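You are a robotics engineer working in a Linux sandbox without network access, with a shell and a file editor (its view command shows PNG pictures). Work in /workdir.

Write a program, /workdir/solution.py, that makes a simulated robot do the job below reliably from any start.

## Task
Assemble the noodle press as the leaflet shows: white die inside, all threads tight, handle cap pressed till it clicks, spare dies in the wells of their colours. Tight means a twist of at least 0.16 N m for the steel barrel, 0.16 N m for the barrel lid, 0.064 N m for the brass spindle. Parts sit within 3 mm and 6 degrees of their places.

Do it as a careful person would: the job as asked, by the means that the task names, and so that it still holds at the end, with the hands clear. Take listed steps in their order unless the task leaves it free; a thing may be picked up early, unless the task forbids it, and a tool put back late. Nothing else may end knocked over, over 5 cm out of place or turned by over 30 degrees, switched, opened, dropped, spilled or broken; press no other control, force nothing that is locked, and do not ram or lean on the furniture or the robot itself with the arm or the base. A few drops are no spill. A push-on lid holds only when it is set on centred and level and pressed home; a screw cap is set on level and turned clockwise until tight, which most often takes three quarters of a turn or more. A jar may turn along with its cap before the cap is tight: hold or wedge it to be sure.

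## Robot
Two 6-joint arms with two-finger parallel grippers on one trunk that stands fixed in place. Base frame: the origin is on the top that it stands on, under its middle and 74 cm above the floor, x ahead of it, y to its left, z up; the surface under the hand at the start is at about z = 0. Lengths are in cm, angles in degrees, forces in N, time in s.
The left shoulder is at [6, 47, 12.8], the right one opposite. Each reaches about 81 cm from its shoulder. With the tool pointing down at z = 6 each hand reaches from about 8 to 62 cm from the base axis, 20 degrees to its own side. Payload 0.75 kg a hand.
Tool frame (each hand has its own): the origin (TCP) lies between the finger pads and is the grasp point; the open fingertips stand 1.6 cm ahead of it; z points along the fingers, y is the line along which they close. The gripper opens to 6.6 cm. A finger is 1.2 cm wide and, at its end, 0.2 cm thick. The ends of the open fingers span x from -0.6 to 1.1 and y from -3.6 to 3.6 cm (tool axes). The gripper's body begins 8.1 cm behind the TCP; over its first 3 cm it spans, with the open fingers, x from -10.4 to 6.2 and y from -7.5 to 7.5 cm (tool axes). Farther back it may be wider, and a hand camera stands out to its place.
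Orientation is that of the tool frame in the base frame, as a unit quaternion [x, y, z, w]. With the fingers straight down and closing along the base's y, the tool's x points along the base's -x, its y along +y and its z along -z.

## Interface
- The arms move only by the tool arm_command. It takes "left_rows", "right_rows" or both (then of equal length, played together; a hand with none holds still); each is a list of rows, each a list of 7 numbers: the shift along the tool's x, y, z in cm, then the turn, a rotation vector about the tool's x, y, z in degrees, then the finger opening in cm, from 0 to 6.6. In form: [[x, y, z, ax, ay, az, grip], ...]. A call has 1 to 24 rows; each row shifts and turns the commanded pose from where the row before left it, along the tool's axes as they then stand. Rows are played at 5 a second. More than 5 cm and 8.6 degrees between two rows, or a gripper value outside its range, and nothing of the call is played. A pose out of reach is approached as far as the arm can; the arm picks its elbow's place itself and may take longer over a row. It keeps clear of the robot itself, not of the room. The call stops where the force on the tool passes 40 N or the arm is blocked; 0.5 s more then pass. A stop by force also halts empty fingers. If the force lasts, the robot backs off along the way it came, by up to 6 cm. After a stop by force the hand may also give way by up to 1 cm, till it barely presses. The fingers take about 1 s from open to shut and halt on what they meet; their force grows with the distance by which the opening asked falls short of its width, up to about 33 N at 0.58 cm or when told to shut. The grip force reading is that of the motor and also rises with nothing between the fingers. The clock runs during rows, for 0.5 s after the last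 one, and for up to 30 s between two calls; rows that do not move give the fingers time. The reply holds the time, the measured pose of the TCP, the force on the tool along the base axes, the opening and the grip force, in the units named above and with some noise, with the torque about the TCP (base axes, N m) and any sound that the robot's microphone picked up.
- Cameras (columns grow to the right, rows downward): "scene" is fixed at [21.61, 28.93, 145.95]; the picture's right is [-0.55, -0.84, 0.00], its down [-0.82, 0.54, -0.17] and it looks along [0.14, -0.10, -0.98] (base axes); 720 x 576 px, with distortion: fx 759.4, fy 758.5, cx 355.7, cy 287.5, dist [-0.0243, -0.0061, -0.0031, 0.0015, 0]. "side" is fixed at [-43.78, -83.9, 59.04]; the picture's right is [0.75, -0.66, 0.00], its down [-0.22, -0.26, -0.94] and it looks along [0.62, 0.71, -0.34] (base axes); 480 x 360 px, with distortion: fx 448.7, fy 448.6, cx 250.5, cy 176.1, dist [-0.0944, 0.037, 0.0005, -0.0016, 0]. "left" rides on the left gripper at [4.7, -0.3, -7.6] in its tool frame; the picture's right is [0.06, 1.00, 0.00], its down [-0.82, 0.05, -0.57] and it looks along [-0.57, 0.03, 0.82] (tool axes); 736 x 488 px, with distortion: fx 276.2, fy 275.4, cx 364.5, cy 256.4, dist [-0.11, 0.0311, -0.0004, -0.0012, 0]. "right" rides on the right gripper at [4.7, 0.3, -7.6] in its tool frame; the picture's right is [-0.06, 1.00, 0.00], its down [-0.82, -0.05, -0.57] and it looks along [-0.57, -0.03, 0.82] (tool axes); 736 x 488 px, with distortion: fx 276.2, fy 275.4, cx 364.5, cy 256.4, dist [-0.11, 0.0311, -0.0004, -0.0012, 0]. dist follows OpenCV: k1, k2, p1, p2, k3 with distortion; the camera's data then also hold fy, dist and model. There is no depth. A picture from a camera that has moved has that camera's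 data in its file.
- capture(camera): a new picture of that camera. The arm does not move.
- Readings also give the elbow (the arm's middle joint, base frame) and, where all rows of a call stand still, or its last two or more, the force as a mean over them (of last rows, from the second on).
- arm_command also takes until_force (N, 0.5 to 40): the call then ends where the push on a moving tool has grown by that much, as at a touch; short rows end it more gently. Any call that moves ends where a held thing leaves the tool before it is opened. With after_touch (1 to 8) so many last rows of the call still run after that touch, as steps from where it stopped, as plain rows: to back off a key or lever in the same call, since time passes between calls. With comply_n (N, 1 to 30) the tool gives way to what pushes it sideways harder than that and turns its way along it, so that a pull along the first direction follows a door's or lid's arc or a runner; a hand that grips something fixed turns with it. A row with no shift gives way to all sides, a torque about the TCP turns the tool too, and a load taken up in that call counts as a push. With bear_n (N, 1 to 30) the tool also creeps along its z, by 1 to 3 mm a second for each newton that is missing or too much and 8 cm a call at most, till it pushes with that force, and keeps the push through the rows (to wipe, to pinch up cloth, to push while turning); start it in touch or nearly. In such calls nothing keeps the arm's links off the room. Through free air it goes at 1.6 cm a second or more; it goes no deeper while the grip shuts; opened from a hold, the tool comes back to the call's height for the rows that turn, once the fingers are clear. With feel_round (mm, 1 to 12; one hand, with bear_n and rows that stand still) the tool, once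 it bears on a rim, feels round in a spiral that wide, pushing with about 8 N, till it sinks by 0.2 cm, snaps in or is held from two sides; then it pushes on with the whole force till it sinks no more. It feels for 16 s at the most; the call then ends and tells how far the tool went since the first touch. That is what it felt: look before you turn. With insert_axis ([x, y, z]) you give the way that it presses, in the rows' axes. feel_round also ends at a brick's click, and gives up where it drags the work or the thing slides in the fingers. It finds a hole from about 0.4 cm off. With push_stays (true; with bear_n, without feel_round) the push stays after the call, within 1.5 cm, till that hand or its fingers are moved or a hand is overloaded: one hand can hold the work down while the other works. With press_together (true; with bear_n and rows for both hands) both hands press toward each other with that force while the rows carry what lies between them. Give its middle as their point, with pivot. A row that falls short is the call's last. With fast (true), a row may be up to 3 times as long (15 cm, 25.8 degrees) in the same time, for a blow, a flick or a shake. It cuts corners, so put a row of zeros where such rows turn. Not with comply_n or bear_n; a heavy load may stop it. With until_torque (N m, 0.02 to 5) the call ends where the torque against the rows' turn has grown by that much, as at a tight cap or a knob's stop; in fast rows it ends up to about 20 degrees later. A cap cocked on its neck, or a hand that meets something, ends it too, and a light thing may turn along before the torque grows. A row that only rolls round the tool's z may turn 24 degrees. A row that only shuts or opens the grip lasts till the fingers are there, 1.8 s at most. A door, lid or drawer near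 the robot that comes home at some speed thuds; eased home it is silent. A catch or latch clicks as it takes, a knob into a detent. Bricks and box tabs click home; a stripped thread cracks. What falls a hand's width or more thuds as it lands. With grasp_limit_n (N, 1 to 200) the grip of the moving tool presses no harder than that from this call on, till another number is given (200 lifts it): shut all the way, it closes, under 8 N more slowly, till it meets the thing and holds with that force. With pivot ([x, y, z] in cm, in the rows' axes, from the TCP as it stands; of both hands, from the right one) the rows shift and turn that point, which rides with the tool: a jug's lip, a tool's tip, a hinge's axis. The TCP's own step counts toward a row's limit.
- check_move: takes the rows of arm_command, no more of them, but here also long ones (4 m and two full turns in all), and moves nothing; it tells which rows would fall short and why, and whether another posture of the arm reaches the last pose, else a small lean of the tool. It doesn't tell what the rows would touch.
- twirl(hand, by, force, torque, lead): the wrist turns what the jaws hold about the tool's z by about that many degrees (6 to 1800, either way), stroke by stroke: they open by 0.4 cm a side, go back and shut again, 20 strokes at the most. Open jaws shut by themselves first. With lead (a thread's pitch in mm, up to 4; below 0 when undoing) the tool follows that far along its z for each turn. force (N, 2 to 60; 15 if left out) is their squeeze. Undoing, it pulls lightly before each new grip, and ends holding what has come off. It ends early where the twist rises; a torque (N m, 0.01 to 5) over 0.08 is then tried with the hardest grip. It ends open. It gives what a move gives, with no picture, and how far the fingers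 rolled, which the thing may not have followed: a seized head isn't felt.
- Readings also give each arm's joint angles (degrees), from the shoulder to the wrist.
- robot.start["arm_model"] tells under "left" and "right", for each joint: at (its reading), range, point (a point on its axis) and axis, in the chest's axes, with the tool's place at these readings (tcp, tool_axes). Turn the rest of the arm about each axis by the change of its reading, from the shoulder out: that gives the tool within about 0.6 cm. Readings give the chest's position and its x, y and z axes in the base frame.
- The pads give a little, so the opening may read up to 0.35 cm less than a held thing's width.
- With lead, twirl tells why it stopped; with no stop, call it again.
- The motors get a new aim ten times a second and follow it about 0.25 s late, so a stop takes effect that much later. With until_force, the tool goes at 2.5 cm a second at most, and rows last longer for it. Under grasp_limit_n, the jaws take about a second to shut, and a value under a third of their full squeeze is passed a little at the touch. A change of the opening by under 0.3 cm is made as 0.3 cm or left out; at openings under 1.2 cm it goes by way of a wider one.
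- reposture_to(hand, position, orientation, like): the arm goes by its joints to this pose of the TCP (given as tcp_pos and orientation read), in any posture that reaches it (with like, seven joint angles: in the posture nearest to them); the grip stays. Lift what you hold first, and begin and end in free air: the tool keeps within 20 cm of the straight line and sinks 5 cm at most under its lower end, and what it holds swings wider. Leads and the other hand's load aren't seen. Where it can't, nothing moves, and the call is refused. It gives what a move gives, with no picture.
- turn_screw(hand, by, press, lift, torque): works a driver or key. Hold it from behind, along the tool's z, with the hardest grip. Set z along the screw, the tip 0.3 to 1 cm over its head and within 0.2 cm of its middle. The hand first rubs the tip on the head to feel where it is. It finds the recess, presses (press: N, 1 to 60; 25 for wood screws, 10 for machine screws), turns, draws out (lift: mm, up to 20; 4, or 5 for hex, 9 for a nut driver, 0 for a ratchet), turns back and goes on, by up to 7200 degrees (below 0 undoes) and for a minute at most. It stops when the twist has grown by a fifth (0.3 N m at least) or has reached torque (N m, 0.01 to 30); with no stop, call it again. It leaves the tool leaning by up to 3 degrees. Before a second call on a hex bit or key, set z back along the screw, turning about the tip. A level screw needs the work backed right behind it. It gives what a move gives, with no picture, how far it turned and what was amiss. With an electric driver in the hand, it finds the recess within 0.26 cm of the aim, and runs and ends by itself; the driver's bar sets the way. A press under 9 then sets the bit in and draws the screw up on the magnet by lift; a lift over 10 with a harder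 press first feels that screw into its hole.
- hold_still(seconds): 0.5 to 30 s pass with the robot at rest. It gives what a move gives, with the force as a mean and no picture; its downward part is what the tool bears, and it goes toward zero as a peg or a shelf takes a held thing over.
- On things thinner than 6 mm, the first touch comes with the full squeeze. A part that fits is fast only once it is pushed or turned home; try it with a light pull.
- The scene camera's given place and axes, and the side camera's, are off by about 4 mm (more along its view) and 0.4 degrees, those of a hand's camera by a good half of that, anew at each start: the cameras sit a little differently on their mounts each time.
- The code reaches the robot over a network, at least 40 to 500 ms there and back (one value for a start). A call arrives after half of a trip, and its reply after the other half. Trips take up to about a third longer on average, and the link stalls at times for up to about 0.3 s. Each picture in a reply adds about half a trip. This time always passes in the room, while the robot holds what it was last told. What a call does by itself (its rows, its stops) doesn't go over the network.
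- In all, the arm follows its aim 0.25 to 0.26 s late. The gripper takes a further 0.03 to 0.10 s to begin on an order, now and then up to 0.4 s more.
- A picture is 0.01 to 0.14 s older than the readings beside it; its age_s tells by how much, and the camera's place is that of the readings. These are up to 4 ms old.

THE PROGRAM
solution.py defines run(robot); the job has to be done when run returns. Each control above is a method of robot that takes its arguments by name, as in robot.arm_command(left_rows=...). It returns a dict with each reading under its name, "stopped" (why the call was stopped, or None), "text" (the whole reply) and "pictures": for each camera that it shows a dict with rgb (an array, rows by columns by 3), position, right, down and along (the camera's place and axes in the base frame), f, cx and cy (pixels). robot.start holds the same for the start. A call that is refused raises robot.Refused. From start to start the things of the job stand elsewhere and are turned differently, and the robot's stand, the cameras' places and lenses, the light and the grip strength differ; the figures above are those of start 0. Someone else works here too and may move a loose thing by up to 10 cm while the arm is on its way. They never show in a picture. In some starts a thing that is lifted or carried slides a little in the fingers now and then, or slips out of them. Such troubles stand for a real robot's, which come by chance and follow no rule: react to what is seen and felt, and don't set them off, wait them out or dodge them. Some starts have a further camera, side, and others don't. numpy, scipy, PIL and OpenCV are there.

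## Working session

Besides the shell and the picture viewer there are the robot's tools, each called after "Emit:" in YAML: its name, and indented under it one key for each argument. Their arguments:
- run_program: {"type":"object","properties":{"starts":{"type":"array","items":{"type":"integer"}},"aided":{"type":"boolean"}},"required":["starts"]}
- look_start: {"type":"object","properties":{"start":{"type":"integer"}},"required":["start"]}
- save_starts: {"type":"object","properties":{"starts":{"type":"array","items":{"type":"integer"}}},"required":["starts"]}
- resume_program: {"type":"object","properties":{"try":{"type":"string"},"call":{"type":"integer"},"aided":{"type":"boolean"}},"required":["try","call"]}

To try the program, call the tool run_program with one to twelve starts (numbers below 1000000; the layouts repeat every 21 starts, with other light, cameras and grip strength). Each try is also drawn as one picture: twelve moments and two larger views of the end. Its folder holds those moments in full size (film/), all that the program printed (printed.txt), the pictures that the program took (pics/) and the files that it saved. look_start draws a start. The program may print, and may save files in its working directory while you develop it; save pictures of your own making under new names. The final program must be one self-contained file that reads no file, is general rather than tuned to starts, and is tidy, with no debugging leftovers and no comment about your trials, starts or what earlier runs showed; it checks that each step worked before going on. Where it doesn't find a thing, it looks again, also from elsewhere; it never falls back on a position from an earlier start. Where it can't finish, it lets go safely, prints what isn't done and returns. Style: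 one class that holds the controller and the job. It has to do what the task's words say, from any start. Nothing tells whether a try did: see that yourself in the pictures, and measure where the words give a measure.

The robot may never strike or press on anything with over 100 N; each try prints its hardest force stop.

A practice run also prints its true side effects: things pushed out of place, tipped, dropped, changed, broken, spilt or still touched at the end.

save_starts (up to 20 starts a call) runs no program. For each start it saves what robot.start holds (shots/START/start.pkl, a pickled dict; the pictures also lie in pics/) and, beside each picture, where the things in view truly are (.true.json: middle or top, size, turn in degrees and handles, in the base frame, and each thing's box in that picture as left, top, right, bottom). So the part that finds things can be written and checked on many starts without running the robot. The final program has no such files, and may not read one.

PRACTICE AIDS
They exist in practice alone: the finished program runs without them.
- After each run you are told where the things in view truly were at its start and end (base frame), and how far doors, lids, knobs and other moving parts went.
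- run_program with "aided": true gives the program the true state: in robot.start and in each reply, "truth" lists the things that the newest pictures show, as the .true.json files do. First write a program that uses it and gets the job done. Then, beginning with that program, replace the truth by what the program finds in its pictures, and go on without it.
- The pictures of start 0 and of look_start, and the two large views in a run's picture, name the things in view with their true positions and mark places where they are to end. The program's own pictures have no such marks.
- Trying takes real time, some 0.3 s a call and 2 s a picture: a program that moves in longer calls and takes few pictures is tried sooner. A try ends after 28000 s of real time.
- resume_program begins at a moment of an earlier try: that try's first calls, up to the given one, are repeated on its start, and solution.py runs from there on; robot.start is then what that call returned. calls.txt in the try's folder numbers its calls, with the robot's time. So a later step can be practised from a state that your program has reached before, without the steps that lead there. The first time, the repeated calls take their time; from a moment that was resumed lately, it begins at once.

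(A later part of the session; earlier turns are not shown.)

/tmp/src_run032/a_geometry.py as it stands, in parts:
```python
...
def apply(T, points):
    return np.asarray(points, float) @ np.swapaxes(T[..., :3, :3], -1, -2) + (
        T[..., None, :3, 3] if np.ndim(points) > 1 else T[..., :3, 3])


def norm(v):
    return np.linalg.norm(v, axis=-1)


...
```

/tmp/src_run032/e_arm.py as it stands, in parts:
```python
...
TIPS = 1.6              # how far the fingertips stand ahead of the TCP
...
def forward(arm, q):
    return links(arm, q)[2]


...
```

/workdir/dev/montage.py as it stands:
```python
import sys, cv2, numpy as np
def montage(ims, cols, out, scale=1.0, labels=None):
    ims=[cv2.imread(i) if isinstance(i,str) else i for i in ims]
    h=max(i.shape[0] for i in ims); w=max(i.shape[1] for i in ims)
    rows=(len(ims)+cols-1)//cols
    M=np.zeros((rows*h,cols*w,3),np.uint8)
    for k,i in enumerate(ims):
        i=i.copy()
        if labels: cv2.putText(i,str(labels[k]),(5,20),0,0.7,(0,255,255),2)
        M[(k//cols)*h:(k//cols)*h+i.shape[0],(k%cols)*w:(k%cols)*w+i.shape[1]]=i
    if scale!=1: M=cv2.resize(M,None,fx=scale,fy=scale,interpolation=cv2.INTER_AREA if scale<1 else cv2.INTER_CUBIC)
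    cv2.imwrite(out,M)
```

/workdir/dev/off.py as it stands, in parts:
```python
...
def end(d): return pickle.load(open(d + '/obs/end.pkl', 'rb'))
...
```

```bash
cd /workdir && sed -n 260,470p src/g_control.py; cat dev/hooks.py dev/full.py
```

```text
                 - norm(inverse(arm, poses) - arm.q) / 100).argmax()
            if self.reach(arm, poses[k]):
                views.append(self.look(arm))
            poses = np.delete(poses, k, 0)
        return views

    def overviews(self):
        """Views of the whole work place: from the fixed camera first, then from each hand held high."""
        for _ in range(2):
            yield make_view(self.robot.capture(camera='scene')['pictures']['scene'])
        for arm in self.arms:
            yield from self.inspect(arm, np.r_[WORK_AREA.mean(0), 0], 4, [46])

    def find_foot_and_board(self):
        """From afar, the foot is the largest blue patch, with its wells to one side; the board is the wood round it."""
        grid = block((5, -50, 2), (75, 60, 2), CELL).reshape(351, 551, 3)
        for view in self.overviews():
            uv = pixels(view, grid)
            red, green, blue = sample(view.image, uv).transpose(2, 0, 1) * shown(view, uv)
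            is_blue = (blue > 1.3 * red + 4) & (blue > green)
            plate, wood = (largest_patch(mask) for mask in (is_blue, (red > 1.15 * green) & (green > 1.2 * blue)))
            wells = cv2.erode(np.uint8(plate & ~is_blue), np.ones((7, 7))) > 0
            if plate.sum() * CELL ** 2 > 220 and wood.sum() * CELL ** 2 > 1800 and wells.any():
                break
        else:
            raise Failure('the foot and its board are not to be found')
        middle_of_plate = grid[plate].mean(0)
        foot = shift(*middle_of_plate[:2], 1.2) @ rz(heading(middle_of_plate - grid[wells].mean(0))) @ shift(2.9)
        place, size, yaw = cv2.minAreaRect(np.float32(grid[wood][:, :2]))
        board = shift(*place) @ rz(wrap(yaw + 90 * (size[0] > size[1]), 180))
        for t, T in ((self.foot, foot), (self.board, board)):
            t.T = fit([posed(t, T)], [view], T, [2, 2, 1e-3, 1e-3, 1e-3, 10], blurs=(6, 4, 2.5, 1.5, 1)).motion @ T
        self.note('rough', plate.sum() * CELL ** 2, wood.sum() * CELL ** 2, size, step_of(self.foot.T), step_of(self.board.T))

    def sight_foot(self, arm):
        """Looks at the foot and adds what that tells about the arm to the calibration."""
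        view = self.look(arm)
        if sum(s.arm is arm for s in self.sights) < 3:
            aim_view(view, [self.foot], 70)
        found = fit([self.foot], [view], view.T, [1.5, 1.5, 1.5, 4, 4, 4], blurs=(8, 5, 3, 2, 1.2, 0.8, 0.6))
        if found.score > 0.55 and found.count > 120:
            doubt = inv(found.information) + np.diag([0.03, 0.03, 0.03, 0.08, 0.08, 0.08]) ** 2
            self.sights.append(Record(arm=arm, view=view, q=view.q, weight=np.linalg.cholesky(inv(doubt)).T,
                                      seen=inv(view.T) @ found.motion @ self.foot.T))
            self.calibrate()

    def calibrate(self):
        """Fits the joints' offsets, the cameras' mounts, the arms' bases and the foot's place to the sights of it."""
        spread = np.r_[2, 2, 5, np.tile(np.ravel(DOUBTS), 2)]

        def misfit(x):
            values = x * spread
            self.foot.T = self.rough_foot @ shift(*values[:2]) @ rz(values[2])
            for arm, (offset, remount, root) in zip(self.arms, values[3:].reshape(2, 3, 6)):
                arm.offset, arm.remount, arm.root = offset, remount, arm.nominal.root @ nudge(root)
            steps = step_of(np.array([inv(self.camera(s.arm, s.q)) @ self.foot.T @ inv(s.seen) for s in self.sights]))
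            return np.r_[x, np.ravel([s.weight @ step for s, step in zip(self.sights, steps)])]
        self.fitted = least_squares(misfit, self.fitted, loss='soft_l1', f_scale=3, max_nfev=12).x
        misfit(self.fitted)

    def learn_arm(self, arm, wanted=9):
        """Looks at the foot from postures as unlike as they can be."""
        poses = self.outlooks(arm, apply(self.foot.T, [-3, 0, PLATE]), (21, 27))
        q = inverse(arm, poses) * [1.5, 1.5, 1, 1, 1, 0.4]
        distance = norm(q - q[strain(arm, poses).argmin()])
        chosen = [distance.argmin()]
        while len(chosen) < min(wanted + 4, len(poses)):
            chosen.append(distance.argmax())
            distance = np.minimum(distance, norm(q - q[chosen[-1]]))
        order, rest = chosen[:1], chosen[1:wanted]
        while rest:
            order.append(min(rest, key=lambda k: norm(q[k] - q[order[-1]])))
            rest.remove(order[-1])
        for k in order + chosen[wanted:]:
            if self.reach(arm, poses[k]):
                self.sight_foot(arm)
            if sum(s.arm is arm for s in self.sights) >= wanted:
                return
        if sum(s.arm is arm for s in self.sights) < 5:
            raise Failure('the %s camera does not make out the foot' % arm.side)

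    def survey(self, arm, points, views, distance=27, times=3, most=12):
        """Adds views from this hand till each of the points on its side has been seen so many times."""
        points = points[(points[:, 1] > self.foot.T[1, 3] - 5) == (arm is self.left)]
        if not len(points):
            return
        self.use(arm)
        targets = points[np.unique((points[:, :2] / 11).round(), axis=0, return_index=True)[1]]
        poses = np.vstack([self.outlooks(arm, target, [distance], (0, 20, 35))[::3] for target in targets])
        if not len(poses):
            return
        lens = posed(arm.lens, arm.mount)
        lens.free = finger_mask(lens, OPEN)
        seen = np.array([worth(posed(lens, T @ arm.mount), points) for T in poses])
        need = times - sum((worth(view, points) for view in views), np.zeros(len(points)))
        q, chosen = inverse(arm, poses) * [1.5, 1.5, 1, 0.7, 0.7, 0.5], []
        while len(chosen) < most:
            gain = seen @ np.maximum(need, 0)
            for k in chosen:
                gain *= np.minimum(norm(poses[:, :3, 3] - poses[k, :3, 3]) / 8, 1)
            if gain.max() < 0.03 * len(points):
                break
            chosen.append(gain.argmax())
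            need = need - seen[chosen[-1]]
        here = arm.q * [1.5, 1.5, 1, 0.7, 0.7, 0.5]
        while chosen:
            k = min(chosen, key=lambda k: norm(q[k] - here))
            chosen.remove(k)
            here = q[k]
            if self.reach(arm, poses[k]):
                views.append(self.look(arm))

    def ground(self, low, high):
        """Points all over the free table and board between two corners."""
        points = block((*low, 1.2), (*high, 1.2), 3.5)
        return points[gaps([POST, *self.room, self.left.base, self.right.base], points) > 1]

    def search(self, parts, views, low, high, fallen=False):
        """Finds the parts in the views, each where it fits best; one that isn't found has no pose.

        A part that has fallen may lie in any way and, in a small area, on top of other things as well.
        """
        for part in parts:
            part.T = None
        perched = fallen and max(high - low) < 30
        top = max(centre(t)[2] + middle(t.kind) for t in self.rest_of()) if perched else 3
        views = [without(view, [self.foot, self.board]) for view in views]
        volume = edge_volume(views, low - 3, high + 3, top + 6)
        free = gaps(self.room, volume.grid + [0, 0, 0.3], 1) > 0
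        off_board = gaps([posed(self.board, shift(z=-30) @ self.board.T @ np.diag([1, 1, 50, 1]))], volume.grid)
        explained = [self.foot, self.board]
        for part in parts:
            known = self.rest_of()
            for t in known:
                if not any(t is e for e in explained):
                    explain(volume, t)
                    explained.append(t)
            levels = [(0, free & (off_board > -2)), (1.2, off_board < 2)]
            if part.kind == 'holder':
                levels = [(0.2, off_board < 0), (1.2, off_board < 0)]
            if perched:
                reach = norm(corners(part) - [0, 0, middle(part.kind)]).max()
                levels += [(z, gaps(self.rest_of(self.board), volume.grid + [0, 0, z], reach) < reach)
                           for z in np.arange(1.6, top + LAYER, LAYER)]
            part.score = (0.42 if part.kind in ('pillar', 'spindle') else 0.5) + 0.06 * fallen
            for poses in candidates(volume, part.kind, stances(part.kind, heading(self.board.T[:, 0]), fallen), levels, 7):
                if has_tint(posed(part, poses[0]), best_views(views, centre(posed(part, poses[0]))), known):
                    for found in locate(part, poses, views, known):
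                        if found.score > part.score and self.lies_well(posed(part, found.T), known):
                            part.score, part.T = found.score, found.T
                if part.score > 0.68:
                    break

    def lies_well(self, part, known):
        """Whether a part at its pose rests on something, and is not sunk into anything."""
        if part.kind == 'holder':
            return tilt(part.T) < 8 and gaps([t for t in known if t is not self.board], centre(part) + [[0, 0, 0.9]]) > 0.8
        points = np.linspace(apply(part.T, corners(part)), centre(part), 4, endpoint=False).reshape(-1, 3)
        return -0.45 < gaps([TABLE, *known], points).min() < 0.55

    def get_bearings(self):
        """Calibrates both arms on the foot, and finds the board and all that lies about."""
        self.withdraw()
        self.find_foot_and_board()
        self.rough_foot, self.fitted = self.foot.T, np.zeros(39)
        self.room, views = surroundings(self.board.T), []
        round_board = self.board.T[:2, 3] + np.outer([-1, 1], [24, 43])
        for arm in self.arms:
            self.use(arm)
            self.learn_arm(arm)
            views += [s.view for s in self.sights if s.arm is arm]
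            self.survey(arm, self.ground(*round_board), views)
        for view in views:
            view.T = self.camera(view.arm, view.q)
        T = shift(*(self.foot.T - self.rough_foot)[:2, 3]) @ self.board.T
        self.board.T = fit([posed(self.board, T)], views, T, [1, 1, 1e-3, 1e-3, 1e-3, 2], [self.foot],
                           (10, 6, 4, 2, 1)).motion @ T
        self.room = surroundings(self.board.T)
        self.search([t for kind in PLAINEST_FIRST for t in self.things if t.kind == kind], views, *round_board)
        missing = [part for part in self.parts if part.T is None]
        if missing:
            for arm in (self.right, self.left):
                self.survey(arm, self.ground(*WORK_AREA), views)
            self.search(missing, views, *WORK_AREA)
        self.unseen, self.sights = [], []

    def find(self, part, near=None):
        """Looks for a part: round a point, if one is given, and then everywhere, twice."""
        areas = [] if near is None else [np.clip([near[:2] - r, near[:2] + r], *WORK_AREA) for r in (5, 14)]
        on_press = posed(part, shift(z=part.depth) @ self.seat(part))
        part.T, self.unseen = None, [ANYTHING, on_press]
        for (low, high), distance in zip([*areas, WORK_AREA, WORK_AREA], (20, 24, 27, 22)[-len(areas) - 2:]):
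            views = []
            if ((low < centre(on_press)[:2]) & (centre(on_press)[:2] < high)).all():
                views = self.inspect(self.left, centre(on_press), 4)
            for arm in sorted(self.arms, key=lambda arm: arm.parked):
                self.survey(arm, self.ground(low, high), views, distance)
            for fallen in (False, True):
                self.search([part], views, low, high, fallen)
                self.note('find', part.name, len(views), part.score, part.T is not None and (centre(part), tilt(part.T)))
                if part.T is not None:
                    self.unseen = []
                    return
        part.tries += 3
        raise Failure('the %s is not to be found' % part.name)


# ======== development hooks (not part of the final program)
import os as _os, pickle as _pickle, time as _time, types as _types, traceback as _tb
np.set_printoptions(linewidth=200, suppress=True, precision=2)
def _plain(a): return Record(**{k: v for k, v in vars(a).items() if k not in ('base', 'held', 'lens')})
class _Out(_pickle.Pickler):
    def persistent_id(self, o):
        if isinstance(o, _types.FunctionType) and globals().get(o.__name__) is o: return ('f', o.__name__)
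        for k, v in SHAPES.items():
            if o is v: return ('s', k)
        if isinstance(o, np.ndarray) and o.ndim == 3 and o.shape[0] > 400 and o.shape[2] == 3: return ('i', cv2.imencode('.jpg', np.clip(o, 0, 255).astype(np.uint8), [cv2.IMWRITE_JPEG_QUALITY, 97])[1].tobytes())
        if isinstance(o, np.ndarray) and o.shape == (488, 736): return ('m', cv2.imencode('.png', o)[1].tobytes())
class _In(_pickle.Unpickler):
    def persistent_load(self, p):
        if p[0] == 'i': return cv2.imdecode(np.frombuffer(p[1], np.uint8), 1).astype(np.float32)
        if p[0] == 'm': return cv2.imdecode(np.frombuffer(p[1], np.uint8), 0)
        return globals()[p[1]] if p[0] == 'f' else SHAPES[p[1]]
class _Counting:
    def __init__(self, robot, d): self._r, self._d, self.start, self.Refused = robot, d, robot.start, getattr(robot, 'Refused', Exception)
    def __getattr__(self, name):
        def f(**kw):
            d = self._d; r = getattr(self._r, name)(**kw); d.ncall += 1; d.now = r.get('time', d.now); d.reply = r
            extra = {k: v for k, v in kw.items() if 'rows' not in k}
            text = ' '.join(l for l in r['text'].split('\n') if not l.startswith(('left', 'right', 'chest', 'time')))
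            if name != 'capture' and (r['stopped'] or text.strip() not in ('', 'ok')): d.log(name, r['stopped'], '|', text, {k: r[k] for k in r if 'sound' in k or 'heard' in k} or '')
            return r
        return f
class Dev(NoodlePress):
    SKIP = ('robot', 'logf', 'moves', 'reply', 't0')
    def __init__(self, robot, restore=None, log=True):
        self.moves = []; self.nview = 0; self.ncall = 0; self.tag = ''; self.now = 0; self.t0 = _time.time(); self.logf = None
        if log:
            _os.makedirs('obs', exist_ok=True); self.logf = open('log.txt', 'w')
        if restore:
            self.__dict__.update(_In(open(restore, 'rb')).load()); self.robot = robot and _Counting(robot, self)
            for arm in self.arms: arm.moves = getattr(arm, 'moves', 0)
            for p in self.parts: p.tries, p.turned = getattr(p, 'tries', 0), getattr(p, 'turned', 0)
            if robot:
                for arm in self.arms: self.read(arm, robot.start)
        else: super().__init__(_Counting(robot, self))
    def log(self, *a):
        print('[%d %.0fs]' % (self.ncall, self.now), *['%.2f' % x if isinstance(x, (float, np.floating)) else x for x in a], file=self.logf, flush=True)
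    note = log
    def save(self, name, views=False):
        state = {k: v for k, v in vars(self).items() if k not in self.SKIP}
        if not views: state.update(views=[], sights=[Record(**{**vars(s), 'view': None}) for s in self.sights])
        _Out(open('ck_%s.pkl' % name, 'wb')).dump(state); self.log('CHECKPOINT', name)
    def follow(self, arm, path, *a, **kw):
        stop = super().follow(arm, path, *a, **kw)
        self.moves.append(dict(side=arm.side, call=self.ncall, goal=path[-1] - arm.offset, start=path[0] - arm.offset, q=arm.q, aim=inverse(arm.nominal, arm.aim), stop=stop, kw=kw, force=arm.force, held=arm.held and arm.held.name))
        return stop
    def look(self, arm):
        v = super().look(arm)
        pic = dict(self.reply['pictures'][arm.side]); pic['rgb'] = cv2.imencode('.png', pic['rgb'])[1]
        _pickle.dump(dict(pic=pic, side=arm.side, T=v.T, q=v.q, width=arm.width, tool=self.tool(arm), tag=self.tag, call=self.ncall, held=arm.held and arm.held.name, hold=arm.hold,
                          free=cv2.imencode('.png', v.free)[1], things=[(t.name, t.kind, t.T) for t in self.things], truth=self.reply.get('truth')), open('obs/%03d.pkl' % self.nview, 'wb'))
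        if self.tag: self.log('view', self.nview)
        v.number = self.nview; self.nview += 1
        return v
    def dump(self):
        _pickle.dump(dict(moves=self.moves, arms=[_plain(a) for a in self.arms], foot=self.foot and self.foot.T,
                          sights=[(s.arm.side, s.q, s.weight, s.seen) for s in self.sights]), open('obs/end.pkl', 'wb'))
    def mount(self, part):
        self.save('%d' % self.ncall); self.log('MOUNT', part.name); super().mount(part)
    def recover(self):
        self.save('%d' % self.ncall); self.log('RECOVER'); super().recover()
    def get_bearings(self):
        if self.foot.T is None:
            super().get_bearings(); self.save('%d' % self.ncall)
            self.log('STOCK', '; '.join('%s %.2f' % (t.name, t.score) + (' MISSING' if t.T is None else '') for t in self.things[2:]), '| ', self.left.offset, self.right.offset)
    def part(self, name, k=0): return [p for p in self.parts if p.name == name][k]
    def truth(self, name):
        for t in (self.reply.get('truth') or {}).get('things', []) if isinstance(self.reply.get('truth'), dict) else (self.reply.get('truth') or []):
            if name.split()[-1] in t['name'] and name.split()[0] in t['name']: self.log('truth', t['name'], t['centre'], t['yaw'], t['tilt'])
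    def feel(self, arm, most, step=0.25):
        T0 = self.tool(arm)
        for k in range(1, int(most / step) + 1):
            T = shift(z=-k * step) @ T0; self.slide(arm, T, rest=1, free=False); lag = (self.tool(arm) - T)[2, 3]
            if lag > 0.2: break
        self.log('felt', k, lag, step_of(inv(self.foot.T) @ (arm.held.T if arm.held else self.tool(arm))), arm.force, arm.width)
    def adopt(self, arm, grip=None):
        T = arm.aim = forward(arm.nominal, arm.q + trail(arm.q, 0)); arm.moves = 0
        if grip is not None: arm.grip = grip
        self.call(arm, 'reposture_to', hand=arm.side, position=list(T[:3, 3]), orientation=list(Rotation.from_matrix(T[:3, :3]).as_quat()), like=[float(x) for x in getattr(self, 'reply', self.robot.start)[arm.side + '_joint angles']])
def run(robot):
    d = Dev(robot); d.tag = 'job'
    try: d.assemble()
    except Exception: d.log(_tb.format_exc()); print('CRASH')
    finally:
        d.dump(); print('real %.0f robot %.0f calls %d' % (_time.time() - d.t0, d.now, d.ncall))
```

```bash
cd /workdir/dev && cat /tmp/rel.py | head -50; cat lg.py | head -30; python3 lg.py 32 12145 100 400 | cut -c1-200 | head -70
```

```text
from off import *
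import re
rows=[]
for rd in sorted(glob.glob('/workdir/runs/029_*')+glob.glob('/workdir/runs/03[02]_*')):
    L=open(rd+'/log.txt').read().split('\n'); e=end(rd); A={a.side:a for a in e['arms']}; M={m['call']:m for m in e['moves']}
    name=None
    for i,l in enumerate(L):
        m=re.search(r'MOUNT (.*)',l)
        if m: name=m.group(1)
        m=re.match(r'\[(\d+) \d+s\] seated \[(.*)\]',l)
        if m and name in ('pillar','red die','green die','yellow die','bowl','bridge','white die','handle','cap'):
            c=int(m.group(1)); err=np.array(m.group(2).split(),float)
            if c-1 not in M or c+1 not in M or c+2 in M: continue
            a=A[M[c-1]['side']]; T0,T1=(apply(forward(a,M[k]['q']+a.offset),[0,0,TIPS]) for k in (c-1,c+1))
            nxt=next((x for x in L[i+1:] if 'MOUNT' in x or 'TROUBLE' in x),'')
            rows.append((name.split()[-1] if name!='white die' else 'white','not sit' in nxt,err[2],norm(err[:2]),(T1-T0)[2],norm((T1-T0)[:2]),M[c-1]['q'][2],M[c-1]['force'][2],rd.split('start')[1],c))
for kind in sorted({r[0] for r in rows}):
    R=np.array([r[1:8] for r in rows if r[0]==kind],float); ok=R[R[:,0]==0]
    print(kind,len(ok),'ok: h,lat,rise,side mean',ok[:,1:5].mean(0),'sd',ok[:,1:5].std(0),'max h+rise',np.sort(ok[:,1]+ok[:,3])[-4:])
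    for r in rows:
        if r[0]==kind and r[1]: print('   BAD',np.array(r[2:8]),r[8:])
"""lg.py RUN START [from to] : compact log; without a range only the lines round troubles"""
import sys, re, glob
L = open(glob.glob('/workdir/runs/%03d_start%s/log.txt' % (int(sys.argv[1]), sys.argv[2]))[0]).read().split('\n')
def short(l):
    l = re.sub(r'\s+', ' ', l).replace('; the commanded pose is now the measured one', ''); l = re.sub(r'^\[(\d+) \d+s\]', r'\1', l).replace('[ ', '[').replace(' ]', ']')
    return l.split(' | ')[0][:150] if 'arm_command stop' in l else l[:260 if 'STOCK' in l else 150]
L = [short(l) for l in L if 'CHECKPOINT' not in l and l.strip()]
if len(sys.argv) > 3:
    pat = sys.argv[5] if len(sys.argv) > 5 else '.'
    for l in L:
        m = re.match(r'\d+', l)
        if (not m or int(sys.argv[3]) <= int(m[0]) <= int(sys.argv[4])) and re.search(pat, l): print(l)
else:
    show, seen = set(), set()
    for k, l in enumerate(L):
        if 'TROUBLE' in l and l.split('TROUBLE')[1] not in seen: seen.add(l.split('TROUBLE')[1]); show |= set(range(k - 4, k + 1))
        if 'STOCK' in l or not l[0].isdigit(): show.add(k)
    for k in sorted(show): print(L[k])
100 arm_command None | head pan, tilt: [6.9, 56.0] 
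100 sink 0.10 [0.14 0.04 0.18 0.16 -0.26 -0.02] [-0.5 2.6 -2.8]
101 arm_command None | head pan, tilt: [6.9, 56.0] 
101 sink -0.20 [-0. -0.05 0.03 -0.09 -0.15 0.03] [-0.8 1. -2.1]
102 arm_command None | head pan, tilt: [6.9, 56.0] 
102 sink -0.50 [-0.03 -0.05 -0. -0.24 0.04 0.16] [-3.4 4.1 0.7]
102 in -0.00
103 view 37
103 load 0.81 195 [0.01 -0. -0.01 -0.49 0.13 -0.06] 7 0.45
103 seated [-0.09 -0.14 0.06 -0.67 0.17 0.33]
104 arm_command None | head pan, tilt: [6.9, 56.0] 
105 arm_command None | head pan, tilt: [6.9, 56.0] 
106 arm_command None | head pan, tilt: [6.9, 56.0] 
107 view 38
107 carrier foot 0.79 323 [-0.01 0.01 -0. 0.05 0.03 -0.03]
107 sits bowl 0.80 264 0 [0.07 -0.12 0.03 -0.13 -0.24 -0.]
107 MOUNT pillar
107 direct pillar 0.43
108 arm_command None | head pan, tilt: [6.9, 56.0] 
109 view 39
109 take pillar left lean 14.83 0.68 98 [-0.03 -0.06 -0.01 -0.04 0.08 -0.]
110 arm_command None | head pan, tilt: [6.9, 56.0] 
111 arm_command None | head pan, tilt: [6.9, 56.0] 
112 arm_command None | head pan, tilt: [6.9, 56.0] 
113 arm_command None | head pan, tilt: [6.9, 56.0] 
114 arm_command None | head pan, tilt: [6.9, 56.0] 
114 grip pillar -0.10 [-0.05 -0.02 -0.21 0.23 0.04 -0.2]
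115 arm_command None | head pan, tilt: [6.9, 56.0] 
116 arm_command None | head pan, tilt: [6.9, 56.0] 
117 arm_command None | head pan, tilt: [6.9, 56.0] 
118 view 40
118 load 0.77 97 [-0.07 -0.07 0.06 -0.76 0.02 0.05] 7 1.70
118 carrier foot 0.76 353 [-0. -0.04 -0.02 0.54 0.22 -0.43]
119 arm_command None | head pan, tilt: [6.9, 56.0] 
120 arm_command None | head pan, tilt: [6.9, 56.0] 
121 arm_command None | head pan, tilt: [6.9, 56.0] 
122 arm_command None | head pan, tilt: [6.9, 56.0] 
123 arm_command None | head pan, tilt: [6.9, 56.0] 
124 arm_command None | head pan, tilt: [6.9, 56.0] 
125 arm_command None | head pan, tilt: [6.9, 56.0] 
125 over [-0.03 0.02 1.69 0.15 -0.13 0.02] lean 15.00
126 arm_command None | head pan, tilt: [6.9, 56.0] 
126 sink 1.39 [0.03 -0.05 1.62 0.01 -0.35 -0.07] [-3.7 4.6 -2.5]
127 arm_command None | head pan, tilt: [6.9, 56.0] 
127 sink 1.09 [-0.11 -0.02 0.98 -0.07 0.27 -0.03] [1.9 -3.5 -0.1]
128 arm_command None | head pan, tilt: [6.9, 56.0] 
128 sink 0.79 [-0.06 -0.01 0.54 -0.14 0.37 0.1] [0.5 0.3 -1.1]
129 arm_command None | head pan, tilt: [6.9, 56.0] 
129 sink 0.49 [-0.11 0.02 0.05 0.1 0.37 0.2] [4.2 -4.8 -0.1]
130 arm_command None | head pan, tilt: [6.9, 56.0] 
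130 sink 0.19 [-0.06 0.02 0.06 0.01 0.16 -0.23] [0. 1. -2.2]
131 arm_command None | head pan, tilt: [6.9, 56.0] 
131 sink -0.11 [-0.04 -0. -0.02 0.01 0.06 0.18] [-0.8 1.9 -1.5]
132 arm_command None | head pan, tilt: [6.9, 56.0] 
132 sink -0.41 [-0.01 0.03 0.18 0.09 -0.04 0.04] [0. 0.1 1.8]
132 in 0.18
133 view 41
133 load 0.69 97 [-0.01 -0. -0.01 0.22 0.11 -0.14] 7 1.68
133 seated [0.06 0.05 0.18 -0.21 0.01 0.23]
134 arm_command None | head pan, tilt: [6.9, 56.0] 
135 arm_command None | head pan, tilt: [6.9, 56.0] heard: thud {'heard': 'thud'}
136 arm_command None | head pan, tilt: [6.9, 56.0] 
137 view 42
137 carrier foot 0.57 354 [-0.12 -0.49 -0.2 0.75 -0.59 -1.76]
137 sits pillar 0.16 85 0 [0.01 0.25 -0.12 -1.36 -1.11 -0.]
138 arm_command None | head pan, tilt: [6.9, 56.0] 
139 view 43
140 arm_command None | head pan, tilt: [6.9, 56.0] 
141 arm_command None | head pan, tilt: [6.9, 56.0] 
142 view 44
```

```bash
cd /workdir && sed -n 95,108p src/h_job.py; cat src/b_parts.py src/f_grips.py; cat dev/ed.py dev/off.py
```

```text
                    if cost < best.cost:
                        best = Record(cost=cost, arm=first, grip=GRIPS[part.kind][k], start=starts[k], goal=ends[k], lie=lying[n])
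        return best

    # ------------------------------------------------------------ handling

    def refit(self, part, T, views, spread):
        """Fits a part, from the pose T on, to the views."""
        there = posed(part, T)
        return fit([there], views, shift(*centre(there)), spread, self.rest_of(part), (7, 4, 2.5, 1.5, 1, 0.7))

    def move(self, arm, T, **options):
        stop = self.slide(arm, T, **options)
        if stop:


# ---------------------------------------------------------------- the press and its parts

PLATE = 1.38            # height of the foot's plate
SPAN = 7.6              # from the press's axis to each pillar
WELLS = {'red': (-8.8, 6.6), 'green': (-8.8, 0), 'yellow': (-8.8, -6.6)}
ROD = [(0, 1.2), (0.44, 1.2), (0.44, 2.6), (0.57, 2.6), (0.57, 5.62), (0.39, 5.8), (0, 5.8)]
SHAFT = [(0, 0), (0.39, 0), (0.58, 0.27), (0.58, 2.65), (1.28, 2.65), (1.28, 3.8)]
TIP = [(0.39, 4.95), (0.39, 5.7), (0.29, 5.85), (0, 5.85)]

# Each thread's lead, its turns, and the torque to be read at the end: what is asked and a margin for the wrist's friction.
THREADS = {'barrel': (0.3, 2, 0.28), 'lid': (0.3, 2, 0.28), 'spindle': (0.15, 6, 0.18)}

# The leaflet's steps: a part and its colour, what carries it and its place on that,
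# how much higher than that place it is set on, and how far it has to be lowered for that.
STEPS = [('bowl', 'white', 'foot', shift(z=PLATE), 0, 0.4),
         ('pillar', 'steel', 'foot', shift(0, -SPAN, 1.47), 0, 1.2),
         ('pillar', 'steel', 'foot', shift(0, SPAN, 1.47), 0, 1.2),
         ('bridge', 'steel', 'foot', shift(z=7.17) @ rz(90), 0, 1.2),
         ('die', 'white', 'bridge', shift(z=1.05), 0, 0.7),
         ('barrel', 'steel', 'bridge', shift(z=1.07), 0.6, 1),
         ('piston', 'orange', 'bridge', shift(z=2.66), 0.9, 3.3),
         ('lid', 'steel', 'bridge', shift(z=6.06), 0.6, 0.3),
         ('spindle', 'brass', 'bridge', shift(z=6.63), 0.9, 0.85),
         ('handle', 'steel', 'bridge', shift(z=10.43), 0, 2.05),
         ('cap', 'black', 'bridge', shift(z=11.63), 0.2, 0.65),
         *(('die', tint, 'foot', shift(*xy, 1.44), 0, 0.4) for tint, xy in WELLS.items())]

# Each shape stands on its origin, the way up that it has in the press; the foot's origin is on the press's axis.
SHAPES = {
    'board': [prism(rectangle(-17, 17, -37, 37), 0, 1.2, floor=False)],
    'foot': [prism(rectangle(-11.8, 6, -9.98, 9.98, 1.8), 0, 1.24, floor=False),
             lathe([(3.01, PLATE), (3.25, PLATE), (3.25, 1.77), (3.01, 1.77)]),
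             *[lathe([(0.62, PLATE), (1.26, PLATE), (1.26, 2.66), (0.62, 2.66)], shift(0, y), mute=[0])
               for y in (-SPAN, SPAN)],
             *[lathe([(0, PLATE), (2.51, PLATE), (2.51, 1.85), (2.26, 1.85), (2.26, 1.44), (0, 1.44)], shift(*xy))
               for xy in WELLS.values()]],
    'holder': [lathe([(0.6, 0), (1.25, 0), (1.25, 2.2), (0.6, 2.2)], mute=[0])],
    'bowl': [lathe([(0, 0), (2.72, 0), (2.77, 0.25), (3.99, 1.17), (4.99, 2.47), (5.51, 3.97), (5.32, 4.1),
                    (4.69, 2.57), (3.69, 1.37), (2.44, 0.55), (0, 0.55)])],
    'pillar': [lathe([(0, 0), (0.38, 0), (0.51, 0.25), (0.51, 1.19), (0.9, 1.19), (0.9, 5.71), (0.51, 5.71),
                      (0.51, 6.65), (0.38, 6.9), (0, 6.9)])],
    'bridge': [lathe([(1.68, 0), (3.1, 0), (3.1, 1.07), (2.46, 1.07), (2.46, 1.76), (2.26, 1.76), (2.26, 1.05),
                      (1.68, 1.05)]),
               *[lathe([(0.57, 0), (1.5, 0), (1.5, 1.07), (0.57, 1.07)], shift(x)) for x in (-SPAN, SPAN)],
               *[prism(rectangle(x, x + 4, -1.17, 1.17), 0, 1.071, mute=[1, 3]) for x in (-6.7, 2.7)]],
    'die': [lathe([(0, 0), (2, 0), (2.1, 0.1), (2.1, 1.35), (2.05, 1.56), (0, 1.56)])],
    'barrel': [lathe([(2.55, 0), (2.9, 0), (2.9, 1.12), (2.5, 1.32), (2.5, 5.8), (2.26, 5.8), (2.26, 0.9),
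                      (2.55, 0.9)])],
    'piston': [lathe([(0, 0), (2, 0), (2.1, 0.1), (2.1, 0.78), (0.69, 0.78), (0.69, 3.66), (0.6, 3.8), (0, 3.8)])],
    'lid': [lathe([(2.55, 0), (2.9, 0), (2.9, 1.3), (2.7, 1.5), (1.2, 1.5), (1.2, 2.3), (0.77, 2.3), (0.77, 0.85),
                   (2.55, 0.85)], mute=[7])],
    'spindle': [lathe([*SHAFT, (0.7, 3.8), (0.7, 4.95), *TIP], mute=[2, 3])],
    'hexagon': [lathe([*SHAFT, (0, 3.8)], mute=[2, 3]), prism(hexagon(0.755), 3.8, 4.95), lathe([(0, 4.95), *TIP])],
    'handle': [lathe([(0.74, 0), (1.25, 0), (1.25, 1.2), (0.74, 1.2)], mute=[0]),
               *[lathe(ROD, shift(z=0.6) @ ry(a), mute=[1]) for a in (-90, 90)]],
    'cap': [lathe([(0, 0), (1, 0), (1, 1.2), (0.7, 1.5), (0, 1.5)])],
}

# The range of each colour's hue, and the most saturation that each grey shows.
HUES = {'red': (-60, -31), 'wood': (-33, -9), 'orange': (-32, -14), 'brass': (-25, -2), 'yellow': (-14, 8), 'green': (60, 135)}
GREYS = {'steel': 0.6, 'white': 0.35, 'black': 0.4}
PLAINEST_FIRST = ('bowl', 'bridge', 'barrel', 'lid', 'die', 'piston', 'handle', 'cap', 'holder', 'spindle', 'pillar')
ROUND = ('bowl', 'pillar', 'die', 'barrel', 'piston', 'lid', 'spindle', 'cap', 'holder')


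def thing(kind, T=None, tint=None, **more):
    name = tint + ' die' if kind == 'die' and tint else kind
    return Record(kind=kind, tint=tint, name=name, shape=SHAPES[kind], T=T, **more)


def fixture(name, *solids, T=np.eye(4)):
    return Record(kind=name, name=name, shape=list(solids), T=T)


def surroundings(board):
    """What the arms keep out of, round a board at that pose."""
    return [fixture('walls', prism(rectangle(-80, 60, 52.5, 90), 0, 90), prism(rectangle(37, 60, -80, 80), 0, 90), T=board),
            fixture('leaflet', prism([(16.7, 0), (37.4, 0), (37.4, 28.5)], -52, -8, rx(90)), T=board),
            fixture('cloth', prism(rectangle(-16, 9, -60, -42), 0, 2.5), T=board)]


TABLE = fixture('table', prism(rectangle(-60, 100, -90, 90), -20, 0))
POST = fixture('post', lathe([(0, 0), (6, 0), (6, 4), (3.5, 10), (3.5, 90), (0, 90)]))
WORK_AREA = np.array([(1, -44), (66, 58)])
ANYTHING = fixture('whatever may lie about', prism(rectangle(0, 70, -46, 60), 0, 8.5))


# ---------------------------------------------------------------- grips

def grips(site, width, reach, leans, cost=0.0, aside=0.25, spare=1.4, firm=True):
    """Ways to close the fingers along the y of a site on a part, with their tips reach beyond it."""
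    return [Record(T=site @ ry(lean) @ DOWN @ shift(-aside, 0, reach - TIPS), width=width, cost=cost + (lean / 60) ** 2,
                   opening=min(width + spare, OPEN), firm=firm) for lean in leans]


def leans(most, step=15):
    return np.arange(-most, most + 1, step)


GRIPS = {
    'bowl': [g for a in (0, 180) for g in grips(shift(0, 5.0, 3.3) @ rx(-18) @ rz(a), 0.4, 0.7, leans(30))],
    'pillar': [*grips(shift(z=4.9), 1.8, 1.1, leans(30)), *grips(shift(z=4.7), 1.8, 0.4, leans(90), 0.2)],
    'bridge': [g for a in range(-90, 90, 30) for g in grips(shift(z=1.5) @ rz(90 + a), 4.9, 0.35, [0], abs(a) / 100)
               + grips(shift(z=1.62) @ rz(90 + a), 4.9, 0.3, [-15, 15], 0.3 + abs(a) / 100)],
    'die': [*grips(shift(z=1.1), 4.2, 0.45, [0]), *grips(shift(z=1.05), 4.2, 0.3, leans(45), 0.1),
            *grips(shift(z=1.3), 4.2, 0.45, [0], 0.6), *grips(shift(z=1.35), 4.2, 0.28, leans(30), 0.9)],
    'barrel': grips(shift(z=4.3), 5, 1.3, leans(45)),
    'piston': [*grips(shift(z=3.3), 1.4, 0.5, leans(30, 10), spare=0.9), *grips(shift(z=2.8), 1.4, 0.6, leans(45), 0.3),
               *grips(shift(z=2.9), 1.4, 0.2, [-66, 58], 1, firm=False)],
    'lid': [*grips(shift(z=0.7), 5.8, 0.5, [0]), *grips(shift(z=0.85), 5.8, 0.25, leans(45), 0.1),
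            *grips(shift(z=2), 2.39, 0.36, [0], 0.6), *grips(shift(z=2.1), 2.39, 0.3, [-15, 15], 0.7)],
    'spindle': [*grips(shift(z=3.25), 2.56, 0.5, leans(90, 10)),
                *(g for z, width, reach in ((3.25, 2.56, 0.2), (1.7, 1.16, 0.25), (4.7, 1.4, 0.3)) for a in (0, 180)
                  for g in grips(shift(z=z) @ ry(90) @ rz(a), width, reach, leans(30), 3, spare=1, firm=False))],
    'handle': [*grips(shift(z=0.65), 2.5, 0.5, [0]), *grips(shift(z=0.8), 2.5, 0.3, leans(30), 0.1),
               *(g for x, roll in product((-3.3, 3.3), (0, 15, 30, 50, 70, -15, -30, -50, -70))
                 for g in grips(shift(x, 0, 0.6) @ rx(roll), 1.14, 0.22, [-20, 0, 20], 0.5, spare=0.9, firm=False))],
    'cap': [*grips(shift(z=0.75), 2, 0.55, [0]), *grips(shift(z=0.85), 2, 0.3, leans(45), 0.1)],
}

TWISTS = {kind: grips(shift(z=z), width, reach, leans(32, 8), aside=0.1)
          for kind, z, width, reach in (('barrel', 4.3, 5, 1.3), ('lid', 0.65, 5.8, 0.45), ('spindle', 3.2, 2.56, 0.55))}


def symmetries(kind):
    """The turns that leave a part as it was."""
    turns = rz(np.arange(0, 360, 15 if kind in ROUND else 180))
    if kind in ('pillar', 'handle'):
        return np.vstack([turns, turns @ about((0, 0, middle(kind)), rx(180))])
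    return turns


def eased(arm, T):
    """The tool pose T, leaning about its fingertips as little as brings it well within reach."""
    tips = apply(T, [0, 0, TIPS])
    outward = rz(heading(tips - arm.shoulder))
    for lean in range(0, 40, 2):
        leaned = about(tips, outward @ ry(-lean) @ inv(outward)) @ T
        if bend(arm, leaned) > LOWEST[2] + 9:
            return leaned
    return T


def tippings(part):
    """How a part may be tipped as it is set down: a handle that was found on its hub's rim drops flat from there."""
    if part.kind == 'handle' and tilt(part.T) > 20:
        return [about((0, -1.25 * side, 0), rx(35 * side)) for side in (-1, 1)]
    return [np.eye(4)]


def lies(kind):
    """The ways in which a part may lie on a level."""
    if kind == 'spindle':
        return rz(np.arange(0, 360, 30)) @ ry(90)
    if kind == 'pillar':
        return np.array([rz(0), *(rz(np.arange(0, 180, 30)) @ ry(90))])
    return rz(np.arange(0, 180, 180 if kind in ROUND else 30))
import re
def sub(f, a, b):
    f = '/workdir/src/' + {'a': 'a_geometry', 'b': 'b_parts', 'c': 'c_vision', 'd': 'd_search', 'e': 'e_arm', 'f': 'f_grips', 'g': 'g_control', 'h': 'h_job'}[f] + '.py'
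    s = open(f).read(); assert s.count(a) == 1, (f, s.count(a), a); open(f, 'w').write(s.replace(a, b))
def method(f, name, new):
    """replaces a whole method or function"""
    f = '/workdir/src/' + {'a': 'a_geometry', 'b': 'b_parts', 'c': 'c_vision', 'd': 'd_search', 'e': 'e_arm', 'f': 'f_grips', 'g': 'g_control', 'h': 'h_job'}[f] + '.py'
    L = open(f).read().split('\n'); i = next(k for k, l in enumerate(L) if re.match(r'(    )?def %s\(' % name, l)); ind = len(L[i]) - len(L[i].lstrip())
    j = i + 1
    while j < len(L) and (not L[j].strip() or len(L[j]) - len(L[j].lstrip()) > ind): j += 1
    while not L[j - 1].strip(): j -= 1
    if new is None:
        while j < len(L) - 1 and not L[j].strip(): j += 1
    open(f, 'w').write('\n'.join(L[:i] + ([] if new is None else new.strip('\n').split('\n')) + L[j:]))
"""offline helpers: the sources plus loading of logged views"""
import glob, pickle, sys, time
exec(''.join(open(f).read() for f in sorted(glob.glob('/workdir/src/*.py')) + ['/workdir/dev/hooks.py']))
sys.path.insert(0, '/workdir/dev')
from montage import montage
np.set_printoptions(linewidth=200, suppress=True, precision=2)
def rundir(run, start=None): return sorted(glob.glob('/workdir/runs/%03d_start%s' % (run, '*' if start is None else start)))[0]
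def obs(d, k):
    o = pickle.load(open('%s/obs/%03d.pkl' % (d, k), 'rb')); o['pic']['rgb'] = cv2.imdecode(o['pic']['rgb'], 1)
    v = make_view(o['pic']); v.T = o['T']; v.free = cv2.imdecode(o['free'], 0); v.o = Record(**o); v.rgb = o['pic']['rgb']; v.number = k; v.q = o['q']
    return v
def allobs(d, tag=None):
    out = []
    for f in sorted(glob.glob(d + '/obs/[0-9][0-9][0-9].pkl')):
        if tag is None or pickle.load(open(f, 'rb'))['tag'].startswith(tag): out.append(obs(d, int(f[-7:-4])))
    return out
def end(d): return pickle.load(open(d + '/obs/end.pkl', 'rb'))
def known(v, *names): return [thing(k, T, n) for n, k, T in v.o.things if T is not None and (not names or n in names or k in names)]
def draw(v, things=(), hiders=(), box=None, size=None, mask=True, gain=1.0, spacing=4):
    img = np.clip(v.rgb[:, :, ::-1] * gain, 0, 255).astype(np.uint8).copy()
    if mask: cv2.drawContours(img, cv2.findContours(1 - v.free, cv2.RETR_LIST, cv2.CHAIN_APPROX_SIMPLE)[0], -1, (255, 0, 255), 1)
    uv = outline(v, things, hiders, spacing)[1] if things else np.zeros((0, 2))
    A = np.eye(3)[:2]
    if size:
        if box is None: box = (*(uv.min(0) + uv.max(0)) / 2, np.ptp(uv, axis=0).max() * 0.65 + 6) if len(uv) else (368, 244, 368)
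        z = size / 2 / box[2]; A = np.array([[z, 0, size / 2 - z * box[0]], [0, z, size / 2 - z * box[1]]])
        img = cv2.warpAffine(img, A, (size, size), flags=cv2.INTER_CUBIC)
    for u in uv @ A[:, :2].T + A[:, 2]: cv2.circle(img, tuple((u * 16).round().astype(int).tolist()), 13, (0, 255, 0), -1, cv2.LINE_AA, 4)
    return img
def restored(run, start, name='stock'): return Dev(None, '%s/ck_%s.pkl' % (rundir(run, start), name), log=False)
```

```bash
cd /workdir/dev && cat > /tmp/rel2.py <<'EOF'
from off import *
import re
rows=[]
for rd in sorted(glob.glob('/workdir/runs/03[02]_*')):
    e=end(rd); A={a.side:a for a in e['arms']}; M=e['moves']
    for p,m,n in zip(M,M[1:],M[2:]):
        if norm(m['goal']-m['start'])<0.02 and m['kw'].get('free') is False and p['side']==m['side']:
            a=A[m['side']]; T0,T1=(apply(forward(a,q+a.offset),[0,0,TIPS]) for q in (m['start'],m['q']))
            rows.append((m['held'] is None,(T1-T0)[2],norm((T1-T0)[:2]),m['start'][2],m['q'][5]-m['start'][5]))
R=np.array(rows)
for k in (1,0):
    r=R[R[:,0]==k]; print('thread' if k else 'held',len(r),'rise pct',np.percentile(r[:,1],[0,1,5,25,50,75,95,99,100]),'side',np.percentile(r[:,2],[50,95,100]),'elbow',np.percentile(r[:,3],[0,25,50,75,100]))
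EOF
PYTHONPATH=.:$PYTHONPATH python3 /tmp/rel2.py; ls /workdir/runs/032_start12145/ | head -30; python3 lg.py 32 12145 137 200 'find|askew|TROUBLE|direct|relay|RECOV|MOUNT' | head -20
```

```text
thread 465 rise pct [-0.15 -0.09 -0.03 -0.    0.01  0.02  0.26  0.45  0.79] side [0.03 0.09 0.15] elbow [20.92 26.26 31.5  39.01 94.54]
held 369 rise pct [-0.3  -0.07 -0.02  0.    0.02  0.07  0.42  0.9   1.2 ] side [0.08 0.22 0.38] elbow [ 18.25  39.49  50.1   77.21 138.92]
calls.txt
ck_107.pkl
ck_144.pkl
ck_153.pkl
ck_321.pkl
ck_322.pkl
ck_432.pkl
ck_458.pkl
ck_470.pkl
ck_481.pkl
ck_493.pkl
ck_81.pkl
film
film.png
log.txt
obs
pics
printed.txt
solution.py
144 askew pillar 0.36 [-0.38 0.52 0.01 -10.89 6.82 -0.1]
144 TROUBLE the pillar does not sit in its place
144 RECOVER
153 askew pillar 0.35 [0.98 0.02 -0.1 2.5 -22.27 0.25]
153 MOUNT pillar
169 find pillar 6 0.42 False
169 find pillar 6 0.48 False
197 find pillar 11 0.42 False
197 find pillar 11 0.48 False
```

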